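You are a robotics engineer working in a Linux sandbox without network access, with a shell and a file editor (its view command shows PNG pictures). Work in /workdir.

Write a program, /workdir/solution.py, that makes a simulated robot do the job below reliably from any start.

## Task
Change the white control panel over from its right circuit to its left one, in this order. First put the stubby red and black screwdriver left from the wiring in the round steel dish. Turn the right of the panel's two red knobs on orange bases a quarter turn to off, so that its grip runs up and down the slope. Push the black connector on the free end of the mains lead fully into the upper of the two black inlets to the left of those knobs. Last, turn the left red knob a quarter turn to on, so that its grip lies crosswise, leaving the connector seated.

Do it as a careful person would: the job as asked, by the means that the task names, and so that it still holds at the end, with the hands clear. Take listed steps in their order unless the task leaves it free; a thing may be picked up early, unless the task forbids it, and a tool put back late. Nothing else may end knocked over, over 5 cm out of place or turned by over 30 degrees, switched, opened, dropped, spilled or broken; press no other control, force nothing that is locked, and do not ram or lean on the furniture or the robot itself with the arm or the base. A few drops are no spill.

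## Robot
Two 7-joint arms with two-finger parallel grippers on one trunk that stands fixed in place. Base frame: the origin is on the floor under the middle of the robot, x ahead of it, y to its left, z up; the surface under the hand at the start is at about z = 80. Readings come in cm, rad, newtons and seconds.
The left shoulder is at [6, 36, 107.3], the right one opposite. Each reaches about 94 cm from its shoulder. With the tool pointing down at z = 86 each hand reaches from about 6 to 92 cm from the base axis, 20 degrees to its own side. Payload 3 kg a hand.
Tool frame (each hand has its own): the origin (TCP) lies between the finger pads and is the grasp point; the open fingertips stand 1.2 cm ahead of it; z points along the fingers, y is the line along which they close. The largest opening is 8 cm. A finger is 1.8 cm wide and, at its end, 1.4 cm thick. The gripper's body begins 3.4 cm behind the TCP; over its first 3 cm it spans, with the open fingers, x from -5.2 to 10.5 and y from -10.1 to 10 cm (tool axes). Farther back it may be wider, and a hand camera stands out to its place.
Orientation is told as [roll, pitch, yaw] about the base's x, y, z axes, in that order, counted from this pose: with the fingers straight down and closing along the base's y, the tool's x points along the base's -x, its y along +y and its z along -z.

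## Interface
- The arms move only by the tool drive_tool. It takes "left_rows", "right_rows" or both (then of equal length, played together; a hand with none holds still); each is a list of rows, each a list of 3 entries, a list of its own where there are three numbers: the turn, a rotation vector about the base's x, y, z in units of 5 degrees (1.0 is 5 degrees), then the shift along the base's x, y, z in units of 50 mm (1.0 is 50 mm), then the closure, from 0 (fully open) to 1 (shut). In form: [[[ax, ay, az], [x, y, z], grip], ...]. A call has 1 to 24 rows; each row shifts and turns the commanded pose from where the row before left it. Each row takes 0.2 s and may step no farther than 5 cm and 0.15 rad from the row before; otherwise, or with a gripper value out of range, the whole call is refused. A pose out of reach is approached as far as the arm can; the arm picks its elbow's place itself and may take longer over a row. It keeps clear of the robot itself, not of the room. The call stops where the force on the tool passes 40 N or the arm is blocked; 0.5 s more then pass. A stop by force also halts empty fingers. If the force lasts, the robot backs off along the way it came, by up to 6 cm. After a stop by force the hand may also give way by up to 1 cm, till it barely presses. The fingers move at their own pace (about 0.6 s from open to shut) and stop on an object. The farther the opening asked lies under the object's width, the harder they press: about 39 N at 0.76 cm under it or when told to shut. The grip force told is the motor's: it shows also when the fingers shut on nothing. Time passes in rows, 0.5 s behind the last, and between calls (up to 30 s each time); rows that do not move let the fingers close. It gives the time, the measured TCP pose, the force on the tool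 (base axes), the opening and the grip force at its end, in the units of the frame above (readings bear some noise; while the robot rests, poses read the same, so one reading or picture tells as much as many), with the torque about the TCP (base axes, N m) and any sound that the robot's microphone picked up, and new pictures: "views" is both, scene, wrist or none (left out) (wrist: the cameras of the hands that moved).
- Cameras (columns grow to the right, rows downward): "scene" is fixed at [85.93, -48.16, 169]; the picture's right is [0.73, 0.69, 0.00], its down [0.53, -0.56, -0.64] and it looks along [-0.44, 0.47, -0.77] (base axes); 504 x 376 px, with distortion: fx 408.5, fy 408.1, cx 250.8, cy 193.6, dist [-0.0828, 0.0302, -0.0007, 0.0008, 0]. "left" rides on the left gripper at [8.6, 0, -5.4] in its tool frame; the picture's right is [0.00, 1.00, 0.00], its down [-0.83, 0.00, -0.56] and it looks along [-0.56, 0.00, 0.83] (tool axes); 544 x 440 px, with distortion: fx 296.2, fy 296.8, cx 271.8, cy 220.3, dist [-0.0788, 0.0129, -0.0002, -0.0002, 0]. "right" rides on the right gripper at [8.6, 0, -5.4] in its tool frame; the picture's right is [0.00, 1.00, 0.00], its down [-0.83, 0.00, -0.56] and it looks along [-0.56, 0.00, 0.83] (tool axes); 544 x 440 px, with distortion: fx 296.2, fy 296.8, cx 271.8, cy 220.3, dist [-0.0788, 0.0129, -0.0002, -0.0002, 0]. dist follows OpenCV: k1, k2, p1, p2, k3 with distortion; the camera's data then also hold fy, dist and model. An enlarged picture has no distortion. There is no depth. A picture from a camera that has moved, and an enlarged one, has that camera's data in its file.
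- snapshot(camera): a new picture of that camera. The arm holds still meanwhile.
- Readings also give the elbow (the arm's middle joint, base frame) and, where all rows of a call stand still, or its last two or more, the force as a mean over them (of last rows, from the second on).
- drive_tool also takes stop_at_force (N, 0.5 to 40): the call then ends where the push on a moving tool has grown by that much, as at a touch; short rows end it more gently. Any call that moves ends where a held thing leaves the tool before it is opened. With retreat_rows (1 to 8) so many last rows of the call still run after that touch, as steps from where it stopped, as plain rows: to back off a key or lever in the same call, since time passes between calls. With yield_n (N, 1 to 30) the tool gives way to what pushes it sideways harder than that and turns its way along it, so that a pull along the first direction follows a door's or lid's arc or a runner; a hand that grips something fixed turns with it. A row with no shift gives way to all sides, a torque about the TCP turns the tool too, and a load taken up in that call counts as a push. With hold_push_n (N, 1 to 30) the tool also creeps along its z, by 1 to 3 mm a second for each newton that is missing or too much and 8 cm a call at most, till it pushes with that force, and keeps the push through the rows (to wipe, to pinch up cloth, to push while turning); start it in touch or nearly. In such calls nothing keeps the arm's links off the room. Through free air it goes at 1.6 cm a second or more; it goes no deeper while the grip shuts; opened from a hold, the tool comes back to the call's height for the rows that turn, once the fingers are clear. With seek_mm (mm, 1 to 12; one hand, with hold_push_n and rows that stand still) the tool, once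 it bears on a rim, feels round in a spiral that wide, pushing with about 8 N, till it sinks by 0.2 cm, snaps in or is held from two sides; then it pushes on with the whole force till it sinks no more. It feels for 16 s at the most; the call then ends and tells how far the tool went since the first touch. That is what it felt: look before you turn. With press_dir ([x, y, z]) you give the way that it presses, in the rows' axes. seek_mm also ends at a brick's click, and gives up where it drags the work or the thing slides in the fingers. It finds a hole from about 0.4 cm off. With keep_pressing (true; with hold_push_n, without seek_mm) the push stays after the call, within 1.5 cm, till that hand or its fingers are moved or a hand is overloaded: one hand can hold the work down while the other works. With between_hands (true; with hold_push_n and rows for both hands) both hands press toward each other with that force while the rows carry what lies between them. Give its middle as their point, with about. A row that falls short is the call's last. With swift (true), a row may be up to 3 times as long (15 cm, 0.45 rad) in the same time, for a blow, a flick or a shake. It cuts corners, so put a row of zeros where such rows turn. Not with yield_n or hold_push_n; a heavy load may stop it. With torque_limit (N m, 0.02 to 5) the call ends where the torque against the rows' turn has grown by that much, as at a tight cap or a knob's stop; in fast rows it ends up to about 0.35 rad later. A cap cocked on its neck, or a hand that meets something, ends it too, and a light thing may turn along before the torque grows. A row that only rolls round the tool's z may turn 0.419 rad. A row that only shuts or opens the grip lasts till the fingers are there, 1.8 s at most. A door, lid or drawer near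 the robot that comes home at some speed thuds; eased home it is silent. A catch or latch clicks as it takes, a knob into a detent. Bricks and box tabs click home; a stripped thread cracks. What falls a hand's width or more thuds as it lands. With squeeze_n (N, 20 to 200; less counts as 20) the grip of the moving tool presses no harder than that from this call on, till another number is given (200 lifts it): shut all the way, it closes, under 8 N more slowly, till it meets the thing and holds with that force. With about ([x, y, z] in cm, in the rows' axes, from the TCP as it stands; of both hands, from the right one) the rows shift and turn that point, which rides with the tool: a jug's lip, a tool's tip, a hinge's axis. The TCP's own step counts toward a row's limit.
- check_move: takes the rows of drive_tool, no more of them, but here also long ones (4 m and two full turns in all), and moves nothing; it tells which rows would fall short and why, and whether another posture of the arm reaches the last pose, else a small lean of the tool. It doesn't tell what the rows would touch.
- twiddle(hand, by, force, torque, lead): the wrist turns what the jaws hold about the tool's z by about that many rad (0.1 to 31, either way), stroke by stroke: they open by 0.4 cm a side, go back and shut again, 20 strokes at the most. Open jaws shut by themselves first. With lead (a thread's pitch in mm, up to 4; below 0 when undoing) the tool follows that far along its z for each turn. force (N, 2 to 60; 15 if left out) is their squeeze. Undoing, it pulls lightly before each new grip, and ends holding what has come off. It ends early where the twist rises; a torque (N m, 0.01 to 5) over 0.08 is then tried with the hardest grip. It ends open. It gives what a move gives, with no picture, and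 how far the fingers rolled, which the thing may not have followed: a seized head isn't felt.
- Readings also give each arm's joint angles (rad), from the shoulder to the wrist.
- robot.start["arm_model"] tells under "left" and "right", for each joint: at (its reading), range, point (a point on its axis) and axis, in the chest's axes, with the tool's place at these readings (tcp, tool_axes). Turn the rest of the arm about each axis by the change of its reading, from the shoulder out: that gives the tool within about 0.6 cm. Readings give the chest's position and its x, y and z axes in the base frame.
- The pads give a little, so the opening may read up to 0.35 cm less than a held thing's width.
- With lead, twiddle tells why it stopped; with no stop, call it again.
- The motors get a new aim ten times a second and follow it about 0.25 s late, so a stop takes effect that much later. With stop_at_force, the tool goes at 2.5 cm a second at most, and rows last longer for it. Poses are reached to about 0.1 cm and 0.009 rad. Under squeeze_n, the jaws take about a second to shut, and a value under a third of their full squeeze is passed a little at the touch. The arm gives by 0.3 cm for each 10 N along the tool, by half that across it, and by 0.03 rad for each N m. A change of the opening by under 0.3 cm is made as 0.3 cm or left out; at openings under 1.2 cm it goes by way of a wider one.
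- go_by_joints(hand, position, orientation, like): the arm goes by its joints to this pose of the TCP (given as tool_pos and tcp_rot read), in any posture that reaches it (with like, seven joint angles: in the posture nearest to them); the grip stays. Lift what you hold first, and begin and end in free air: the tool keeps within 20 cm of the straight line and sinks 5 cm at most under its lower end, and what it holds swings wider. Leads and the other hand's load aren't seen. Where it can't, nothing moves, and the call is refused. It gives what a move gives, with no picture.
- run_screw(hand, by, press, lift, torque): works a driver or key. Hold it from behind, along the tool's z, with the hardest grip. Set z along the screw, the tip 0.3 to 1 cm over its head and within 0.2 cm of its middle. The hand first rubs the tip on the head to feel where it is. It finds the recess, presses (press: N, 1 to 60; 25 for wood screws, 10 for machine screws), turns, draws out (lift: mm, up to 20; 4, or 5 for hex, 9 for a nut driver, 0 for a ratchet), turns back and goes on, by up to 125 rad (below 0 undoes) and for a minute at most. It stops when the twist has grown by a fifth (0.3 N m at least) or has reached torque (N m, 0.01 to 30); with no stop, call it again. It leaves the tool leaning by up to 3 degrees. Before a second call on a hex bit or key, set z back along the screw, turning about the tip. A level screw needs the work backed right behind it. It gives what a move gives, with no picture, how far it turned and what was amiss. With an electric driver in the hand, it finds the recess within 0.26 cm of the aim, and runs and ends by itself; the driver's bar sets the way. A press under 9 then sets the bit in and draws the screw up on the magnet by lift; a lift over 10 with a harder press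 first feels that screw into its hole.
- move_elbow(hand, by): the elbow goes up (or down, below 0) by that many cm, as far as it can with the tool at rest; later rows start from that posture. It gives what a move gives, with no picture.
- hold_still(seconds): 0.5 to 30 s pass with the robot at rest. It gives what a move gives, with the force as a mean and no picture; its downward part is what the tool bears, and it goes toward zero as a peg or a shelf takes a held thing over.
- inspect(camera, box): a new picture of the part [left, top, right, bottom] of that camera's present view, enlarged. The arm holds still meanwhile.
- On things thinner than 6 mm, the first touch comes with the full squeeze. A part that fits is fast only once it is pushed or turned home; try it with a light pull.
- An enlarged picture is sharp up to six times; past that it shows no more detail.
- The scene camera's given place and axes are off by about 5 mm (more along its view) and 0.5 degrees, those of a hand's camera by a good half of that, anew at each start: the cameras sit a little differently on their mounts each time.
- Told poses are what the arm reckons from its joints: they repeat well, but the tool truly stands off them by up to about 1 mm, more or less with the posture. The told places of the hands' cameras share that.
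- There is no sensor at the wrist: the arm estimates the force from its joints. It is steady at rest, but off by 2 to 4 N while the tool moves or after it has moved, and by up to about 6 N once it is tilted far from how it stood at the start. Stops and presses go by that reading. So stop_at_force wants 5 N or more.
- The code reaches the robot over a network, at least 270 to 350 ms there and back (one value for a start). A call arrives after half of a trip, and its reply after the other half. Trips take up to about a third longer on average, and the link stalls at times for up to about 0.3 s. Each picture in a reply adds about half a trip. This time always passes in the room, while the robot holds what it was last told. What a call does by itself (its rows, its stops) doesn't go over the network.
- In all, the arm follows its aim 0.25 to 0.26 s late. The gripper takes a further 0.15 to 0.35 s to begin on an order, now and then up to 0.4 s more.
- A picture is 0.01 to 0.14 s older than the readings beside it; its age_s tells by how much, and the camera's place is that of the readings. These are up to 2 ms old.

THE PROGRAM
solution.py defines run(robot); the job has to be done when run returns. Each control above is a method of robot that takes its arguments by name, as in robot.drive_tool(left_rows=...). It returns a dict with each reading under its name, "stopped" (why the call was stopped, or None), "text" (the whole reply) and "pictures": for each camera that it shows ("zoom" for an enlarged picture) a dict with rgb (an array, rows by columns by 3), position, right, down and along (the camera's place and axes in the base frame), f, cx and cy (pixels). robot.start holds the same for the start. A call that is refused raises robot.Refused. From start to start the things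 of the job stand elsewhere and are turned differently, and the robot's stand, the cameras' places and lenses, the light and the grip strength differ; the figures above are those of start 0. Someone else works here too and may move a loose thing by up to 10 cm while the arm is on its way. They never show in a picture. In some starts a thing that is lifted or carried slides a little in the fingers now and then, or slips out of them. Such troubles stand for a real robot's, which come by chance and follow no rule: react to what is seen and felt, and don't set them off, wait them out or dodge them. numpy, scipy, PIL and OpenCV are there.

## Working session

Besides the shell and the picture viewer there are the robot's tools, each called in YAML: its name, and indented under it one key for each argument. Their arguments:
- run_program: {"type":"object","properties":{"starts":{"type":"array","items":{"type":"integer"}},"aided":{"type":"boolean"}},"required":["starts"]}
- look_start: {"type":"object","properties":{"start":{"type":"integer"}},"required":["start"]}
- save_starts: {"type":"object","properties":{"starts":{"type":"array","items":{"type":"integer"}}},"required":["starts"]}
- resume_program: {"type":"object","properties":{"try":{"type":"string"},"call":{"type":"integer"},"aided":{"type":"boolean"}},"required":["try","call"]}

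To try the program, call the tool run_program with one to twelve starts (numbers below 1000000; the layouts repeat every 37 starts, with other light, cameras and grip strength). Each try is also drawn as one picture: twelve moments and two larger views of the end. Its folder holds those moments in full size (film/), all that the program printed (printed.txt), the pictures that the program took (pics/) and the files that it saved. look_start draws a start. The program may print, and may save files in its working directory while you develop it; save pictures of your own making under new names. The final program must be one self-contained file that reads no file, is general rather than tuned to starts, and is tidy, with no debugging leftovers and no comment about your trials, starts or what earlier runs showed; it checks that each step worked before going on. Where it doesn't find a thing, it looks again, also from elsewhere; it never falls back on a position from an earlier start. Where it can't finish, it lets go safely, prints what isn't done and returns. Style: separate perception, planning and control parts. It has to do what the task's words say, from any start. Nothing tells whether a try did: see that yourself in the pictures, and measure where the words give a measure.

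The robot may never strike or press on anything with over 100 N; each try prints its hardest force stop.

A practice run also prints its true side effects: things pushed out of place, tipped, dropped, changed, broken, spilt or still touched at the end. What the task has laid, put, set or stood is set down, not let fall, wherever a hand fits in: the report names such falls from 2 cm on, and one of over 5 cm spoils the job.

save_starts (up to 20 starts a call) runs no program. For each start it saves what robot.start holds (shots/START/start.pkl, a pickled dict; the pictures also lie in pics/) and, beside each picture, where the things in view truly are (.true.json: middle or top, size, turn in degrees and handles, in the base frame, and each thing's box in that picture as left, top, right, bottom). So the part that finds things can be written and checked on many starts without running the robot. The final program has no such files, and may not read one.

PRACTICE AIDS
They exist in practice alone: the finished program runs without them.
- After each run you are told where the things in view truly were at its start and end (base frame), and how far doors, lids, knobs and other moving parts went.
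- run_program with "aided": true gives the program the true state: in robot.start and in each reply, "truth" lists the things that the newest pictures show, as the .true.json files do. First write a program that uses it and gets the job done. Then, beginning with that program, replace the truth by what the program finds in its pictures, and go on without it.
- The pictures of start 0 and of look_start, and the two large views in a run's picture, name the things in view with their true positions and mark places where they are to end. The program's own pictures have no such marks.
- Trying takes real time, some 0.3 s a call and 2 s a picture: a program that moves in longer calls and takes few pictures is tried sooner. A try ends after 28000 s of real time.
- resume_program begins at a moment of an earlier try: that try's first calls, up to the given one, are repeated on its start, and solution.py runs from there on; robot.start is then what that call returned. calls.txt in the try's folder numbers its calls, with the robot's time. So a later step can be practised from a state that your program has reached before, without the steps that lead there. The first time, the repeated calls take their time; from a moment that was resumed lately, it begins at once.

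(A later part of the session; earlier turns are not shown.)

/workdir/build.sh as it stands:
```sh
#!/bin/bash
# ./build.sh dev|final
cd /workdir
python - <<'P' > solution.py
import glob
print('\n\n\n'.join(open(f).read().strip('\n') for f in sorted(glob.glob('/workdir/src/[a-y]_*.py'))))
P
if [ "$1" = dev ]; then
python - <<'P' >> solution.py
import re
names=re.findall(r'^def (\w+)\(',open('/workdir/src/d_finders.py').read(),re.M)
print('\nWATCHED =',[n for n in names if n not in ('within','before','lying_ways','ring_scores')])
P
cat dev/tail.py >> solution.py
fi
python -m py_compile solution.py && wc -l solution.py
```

```bash
cd /workdir && grep -n -B6 -A6 "passed its limit" runs/029_start4/log.txt | cut -c1-250; ls runs/029_start19/film; grep -n "scenario" -A8 runs/029_start19/log.txt | cut -c1-200 | head -30; for s in 1 5 4 0 10; do echo == $s; grep -A400 "scenario slip" runs/029_start$s/log.txt | grep "find_connector\|lying\|Setback" | cut -c1-220; done
```

```text
160-[142 301.1] press_home drive l  [ 84.91  10.23 102.25] F [-9.1 -0.6  6.3] T0.42 w 1.96    
161-[143 302.5] press_home drive l  [ 84.91  10.22 102.25] F [-14.1   0.4   9.1] T0.43 w 1.93    
162-[144 303.9] press_home drive l  [ 84.92  10.22 102.25] F [-17.1  -0.1  12. ] T0.43 w 1.93    
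163-[145 305.3] press_home drive l  [ 84.92  10.23 102.24] F [-19.8  -0.6  14.8] T0.41 w 1.93    
164-[146 306.7] press_home drive l  [ 84.92  10.22 102.24] F [-22.3   0.7  17.5] T0.41 w 1.93    
165-[147 308.1] press_home drive l  [ 84.93  10.2  102.24] F [-25.2   0.4  20.2] T0.40 w 1.93    
166:[148 309.4] press_home drive l  [ 84.96  10.24 102.14] F [-5.2 -1.9  1.7] T0.50 w 1.93 STOP stopped in row 3 (left hand): the force on the tool passed its limit a ['heard: snap', 'stops so far: 1, the hardest at 40 N'] ('HEARD', 'snap') 
167-[149 311.4] press_home drive l  [ 84.95  10.24 102.13] F [-0.5 -1.5  0.2] T0.46 w 3.45  ['stops so far: 1, the hardest at 40 N']  
168-[150 314.0] press_home drive l  [ 77.57  15.52 109.75] F [ 1.2 -2.4  1. ] T0.48 w 3.45  ['stops so far: 1, the hardest at 40 N']  
169-[151 317.2] look go_by l  [ 33.98  57.02 124.04] F [ 0.6 -1.4  0.4] T0.19 w 3.45  ['stops so far: 1, the hardest at 40 N']  
170-[152 321.1] look go_by r  [ 78.37   2.01 114.9 ] F [0.9 2.8 2.4] T0.46 w 4.21  ['stops so far: 1, the hardest at 40 N']  
171-[153 323.4] look drive r  [ 78.33   2.11 114.88] F [0.7 2.  1.7] T0.36 w 8.0  ['stops so far: 1, the hardest at 40 N']  
172-[154 323.4]     find_panel [ 86.69  10.15 100.29] h0.3 p-0.0 top[-0.  0.  1.] [[(0.88, 352), (0.88, 352)]] {'centre': [87.4, 10.1, 99.6], 'yaw': -90.0, 'tilt': 44} err [ 0.02  0.05 -0.07]
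00_0s.png
01_42s.png
02_72s.png
03_114s.png
04_165s.png
05_208s.png
06_293s.png
07_366s.png
08_512s.png
09_707s.png
10_785s.png
11_897s.png
78:[ 67 151.4] >>> scenario: drop at blank [ 67.56   6.85 109.66]
79-[ 68 153.7] _drop drive r  [ 67.55   6.83 109.65] F [-1.   1.7  0.9] T0.45 w 4.85  ['heard: thud'] ('HEARD', 'thud') 
80-[ 69 156.0] _drop drive r  [ 67.55   6.83 109.64] F [-1.2  1.6  0.8] T0.46 w 0.0    
81:[ 69 156.0] >>> Setback: scenario slip
82-[ 70 157.5] persist drive r  [ 67.55   6.83 109.64] F [-0.9  1.4  0.8] T0.44 w 0.0    
83-[ 71 159.1] persist drive r  [ 67.55   6.83 109.64] F [-1.   1.7  0.9] T0.44 w 1.5    
84-[ 72 160.9] persist drive r  [ 63.84   4.34 113.46] F [-0.4  2.   0.1] T0.38 w 1.5    
85-[ 73 164.9] persist go_by r  [ 33.94 -57.03 123.98] F [ 0.6  0.8 -0.1] T0.50 w 1.5    
86-[ 74 168.4] look go_by r  [ 73.15 -11.12 114.37] F [-2.  -1.4  0. ] T0.26 w 1.5    
87-[ 75 170.4] look drive r  [ 73.18 -11.19 114.43] F [-2.4 -0.3 -0.1] T0.45 w 8.0    
88-[ 76 170.4]     find_panel [ 76.66   0.03 100.27] h0.6 p0.0 top[0. 0. 1.] [[(0.96, 396), (0.96, 396)]] {'centre': [77.4, 0.1, 99.6], 'yaw': -90.0, 'tilt': 44} err [-0.01 -0.06 -0.09]
89-[ 77 170.4]     refine_panel [ 76.7    0.12 100.23] h0.4 p-0.0 top[-0.  0.  1.] [[(0.91, 440)]] {'centre': [77.4, 0.1, 99.6], 'yaw': -90.0, 'tilt': 44} err [ 0.03  0.02 -0.12]
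== 1
[ 54 120.4] >>> Setback: scenario slip
[ 75 159.2]     find_connector [49.79 18.68 81.09] h53.8 p-0.0 top[ 0. -0.  1.] [[(1.0, 31), (1.0, 31)]] {'centre': [50.1, 18.7, 81.0], 'yaw': -37.0, 'tilt': 90} err [-0.31 -0.02  0.09]
[ 80 171.4]     find_connector [50.   18.58 81.11] h53.2 p-0.1 top[-0. -0.  1.] [[(0.92, 61), (0.92, 61)]] {'centre': [50.1, 18.7, 81.0], 'yaw': -37.0, 'tilt': 90} err [-0.1  -0.12  0.11]
[ 81 171.4]     find_lying_connector [50.03 18.57 81.14] h53.3 p0.2 top[0. 0. 1.] [[(0.95, 288), (0.76, 291)]] {'centre': [50.1, 18.7, 81.0], 'yaw': -37.0, 'tilt': 90} err [-0.07 -0.13  0.14]
[ 87 219.2]     find_connector [49.97 18.69 81.05] h53.1 p-0.1 top[-0. -0.  1.] [[(0.95, 82), (0.95, 80)]] {'centre': [50.1, 18.7, 81.0], 'yaw': -37.0, 'tilt': 90} err [-0.13 -0.01  0.05]
== 5
[ 57 126.4] >>> Setback: scenario slip
[ 77 161.7]     find_connector [51.16 21.62 81.09] h64.2 p0.0 top[-0.  0.  1.] [[(1.0, 32), (1.0, 32)]] {'centre': [51.0, 21.6, 81.0], 'yaw': -26.0, 'tilt': 90} err [0.16 0.02 0.09]
[ 82 173.8]     find_connector [51.03 21.65 81.12] h64.3 p-0.2 top[-0. -0.  1.] [[(0.88, 64), (0.88, 64)]] {'centre': [51.0, 21.6, 81.0], 'yaw': -26.0, 'tilt': 90} err [0.03 0.05 0.12]
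[ 83 173.8]     find_lying_connector [50.98 21.66 81.14] h64.3 p0.2 top[0. 0. 1.] [[(0.94, 288), (0.71, 289)]] {'centre': [51.0, 21.6, 81.0], 'yaw': -26.0, 'tilt': 90} err [-0.02  0.06  0.14]
[ 87 184.9]     find_connector [50.99 21.56 81.13] h64.3 p-0.2 top[-0. -0.  1.] [[(0.91, 64), (0.89, 64)]] {'centre': [51.0, 21.6, 81.0], 'yaw': -26.0, 'tilt': 90} err [-0.01 -0.04  0.13]
== 4
[ 83 185.1] >>> Setback: scenario slip
[107 225.3]     find_connector [38.81 18.22 81.08] h109.7 p0.0 top[0. 0. 1.] [[(1.0, 30), (0.75, 32)]] {'centre': [38.8, 18.4, 81.0], 'yaw': 19.0, 'tilt': 90} err [ 0.01 -0.18  0.08]
[112 237.7]     find_connector [38.78 18.43 81.13] h109.5 p-0.1 top[-0. -0.  1.] [[(0.95, 65), (0.95, 65)]] {'centre': [38.8, 18.4, 81.0], 'yaw': 19.0, 'tilt': 90} err [-0.02  0.03  0.13]
[113 237.7]     find_lying_connector [38.79 18.43 81.14] h109.6 p-0.0 top[-0. -0.  1.] [[(0.98, 287), (0.78, 288)]] {'centre': [38.8, 18.4, 81.0], 'yaw': 19.0, 'tilt': 90} err [-0.01  0.03  0.14]
[117 248.0]     find_connector [38.75 18.42 81.11] h109.6 p-0.2 top[-0. -0.  1.] [[(0.95, 64), (0.95, 64)]] {'centre': [38.8, 18.4, 81.0], 'yaw': 19.0, 'tilt': 90} err [-0.05  0.02  0.11]
== 0
[ 70 154.2] >>> Setback: scenario slip
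[ 94 196.8]     find_connector [46.89 19.21 81.09] h50.5 p0.0 top[ 0. -0.  1.] [[(0.88, 32), (0.75, 32)]] {'centre': [47.0, 19.4, 81.2], 'yaw': -41.0, 'tilt': 82} err [-0.11 -0.19 -0.11]
[100 211.5]     find_connector [47.1  19.55 81.13] h48.5 p0.2 top[0. 0. 1.] [[(0.74, 66), (0.74, 66)]] {'centre': [47.0, 19.4, 81.2], 'yaw': -41.0, 'tilt': 82} err [ 0.1   0.15 -0.07]
[101 211.5]     find_lying_connector [47.08 19.49 81.37] h48.7 p7.0 top[0.08 0.09 0.99] [[(0.97, 291), (0.7, 286)]] {'centre': [47.0, 19.4, 81.2], 'yaw': -41.0, 'tilt': 82} err [0.08 0.09 0.17]
[105 220.2]     find_connector [47.16 19.61 81.11] h48.3 p0.2 top[0. 0. 1.] [[(0.78, 64), (0.77, 64)]] {'centre': [47.0, 19.4, 81.2], 'yaw': -41.0, 'tilt': 82} err [ 0.16  0.21 -0.09]
== 10
[ 59 128.4] >>> Setback: scenario slip
[ 79 162.8]     find_connector [52.96 34.65 81.09] h91.4 p0.0 top[-0.  0.  1.] [[(1.0, 30), (1.0, 31)]] {'centre': [53.0, 34.8, 81.0], 'yaw': 1.0, 'tilt': 90} err [-0.04 -0.15  0.09]
[ 84 174.7]     find_connector [52.95 34.83 81.1 ] h90.9 p-0.4 top[ 0.   -0.01  1.  ] [[(0.86, 64), (0.86, 64)]] {'centre': [53.0, 34.8, 81.0], 'yaw': 1.0, 'tilt': 90} err [-0.05  0.03  0.1 ]
[ 85 174.7]     find_lying_connector [52.97 34.78 81.09] h91.1 p0.0 top[-0.  0.  1.] [[(0.94, 281), (0.72, 287)]] {'centre': [53.0, 34.8, 81.0], 'yaw': 1.0, 'tilt': 90} err [-0.03 -0.02  0.09]
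[ 89 185.8]     find_connector [52.96 34.81 81.09] h91.0 p-0.3 top[-0.   -0.01  1.  ] [[(0.87, 63), (0.87, 63)]] {'centre': [53.0, 34.8, 81.0], 'yaw': 1.0, 'tilt': 90} err [-0.04  0.01  0.09]
```

View /workdir/runs/029_start19/film.png

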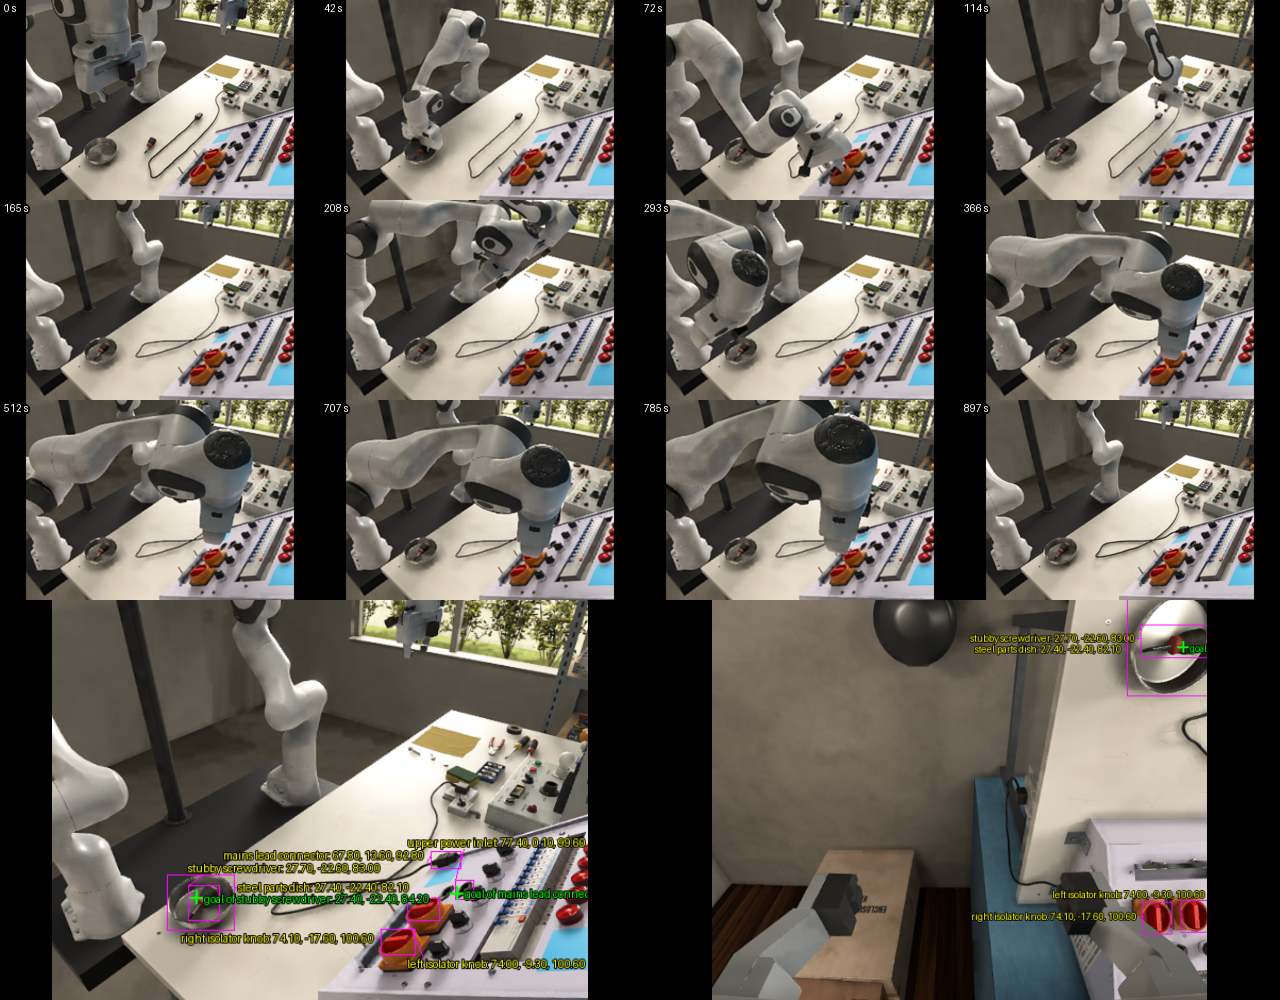

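```bash
cd /workdir && ls -d runs/*/ | wc -l; grep -l "job is done" runs/*/log.txt | wc -l; grep -H "left the tool" runs/*/log.txt | awk '{print $1,$2,$3,$4,$5,$6,$7,$8,$9,$10}' | cut -c1-150; echo; grep -h "Setback" runs/02[3-9]*/log.txt | sed 's/.*>>> //' | sort | uniq -c | sort -rn
```

```text
71
37
runs/013_start0/log.txt:[ 53 118.2] stow_screwdriver drive l [ 24.4 -11.63 87.02]
runs/013_start0/log.txt:[ 53 118.2] >>> Setback: the left hand did not
runs/013_start0/log.txt:[ 85 203.9] lay_in_dish drive l [ 28.38 -26.76 107.98]
runs/013_start0/log.txt:[ 85 203.9] >>> Setback: the left hand did not
runs/018_start7/log.txt:[ 14 34.7] lay_in_dish drive r [32.85 23.21 88.51] F
runs/019_start30/log.txt:[ 14 31.5] lay_in_dish drive l [ 39.76 -18.9 88.36]
runs/023_start39/log.txt:[ 14 29.2] lay_in_dish drive l [ 33.62 -19.02 87.91]
runs/023_start46/log.txt:[ 14 31.2] lay_in_dish drive l [ 38.24 -11.93 87.89]
runs/024_start48/log.txt:[ 14 29.3] _scenario drive l [36.99 -2.13 87.93] F
runs/025_start54/log.txt:[ 28 65.4] lay_in_dish drive l [48.52 -7.05 87.97] F
runs/025_start54/log.txt:[ 44 105.0] lay_in_dish drive l [ 46.98 -13.32 87.8
runs/026_start54/log.txt:[ 51 122.3] stow_screwdriver drive l [50.02 -2.03 85.47] F
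runs/027_start56/log.txt:[ 13 30.5] stow_screwdriver drive l [40.81 -2.4 87.92] F
runs/027_start57/log.txt:[ 27 66.7] stow_screwdriver drive r [34.28 19.63 86.27] F
runs/029_start1/log.txt:[ 14 34.6] lay_in_dish drive l [ 37.66 -29.47 87.84]

     12 Setback: the screwdriver was not seen
     11 Setback: the connector was not seen
      8 Setback: what the left hand held slipped out
      8 Setback: the screwdriver has moved
      8 Setback: the panel was not seen
      6 Setback: scenario slip
      3 Setback: the right fingers met something on their way in
      2 Setback: the screwdriver lay against the dish
      2 Setback: the left fingers met something on their way in
      2 Setback: go_by_joints was refused: it found no way there; nothing moved
      1 Setback: what the right hand held slipped out
      1 Setback: the right fingers closed on 0.0 cm instead of 3.5 cm
```

```bash
cd /workdir && ./build.sh final && md5sum solution.py && grep -n -i "truth\|open(\|pickle\|debug\|trial\|start [0-9]" solution.py; grep -n "#" solution.py | grep -v -- "-----" | cut -c1-140; cp solution.py final_v1.py
```

```text
1500 solution.py
27de7dac4713009d7fd3eed25266cc55  solution.py
27:# Geometry
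119:# Models. A model maps a tone to the convex solids (given by their corners) that show it. Marks are groups of
120:# points at which a tone is expected; they serve for the first, rough search.
156:# The panel's frame is level, with x away from the operator and its origin in the mouth of the upper inlet.
157:# The frames on its face have x into the panel, y to the left and z up the slope.
179:# The screwdriver's x runs toward its tip, which hangs a little as it lies.
191:# The dish's origin is on the table under its middle.
194:# The connector's x runs toward its nose and its z toward the nose's chamfered side; its origin is in its body.
209:# The three slots in the nose's face show which way up the connector is.
215:# Perception: pictures and model fitting
443:# Perception: the things of the job. Each function returns None where it does not see its thing.
579:# Planning: kinematics and clearance. A path is a list of tool poses, joined by straight moves.
602:        # The planner keeps the elbow high and bent, where the robot's own choice of posture will keep it too.
717:# Planning: grips and routes for the parts of the job
720:Grip = namedtuple("Grip", "hand pose width")  # the tool's pose in the connector's frame; the width between the pads
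726:DISH_PLAY = 5.7  # how far shut fingers move from the middle of the dish before they meet its wall
914:# Control
921:BRISK, GENTLE, CREEP = 2.5, 1.0, 0.3  # cm in a row
923:SIDEWAYS_GIVE = 0.02  # cm for each newton
1163:# The job
```

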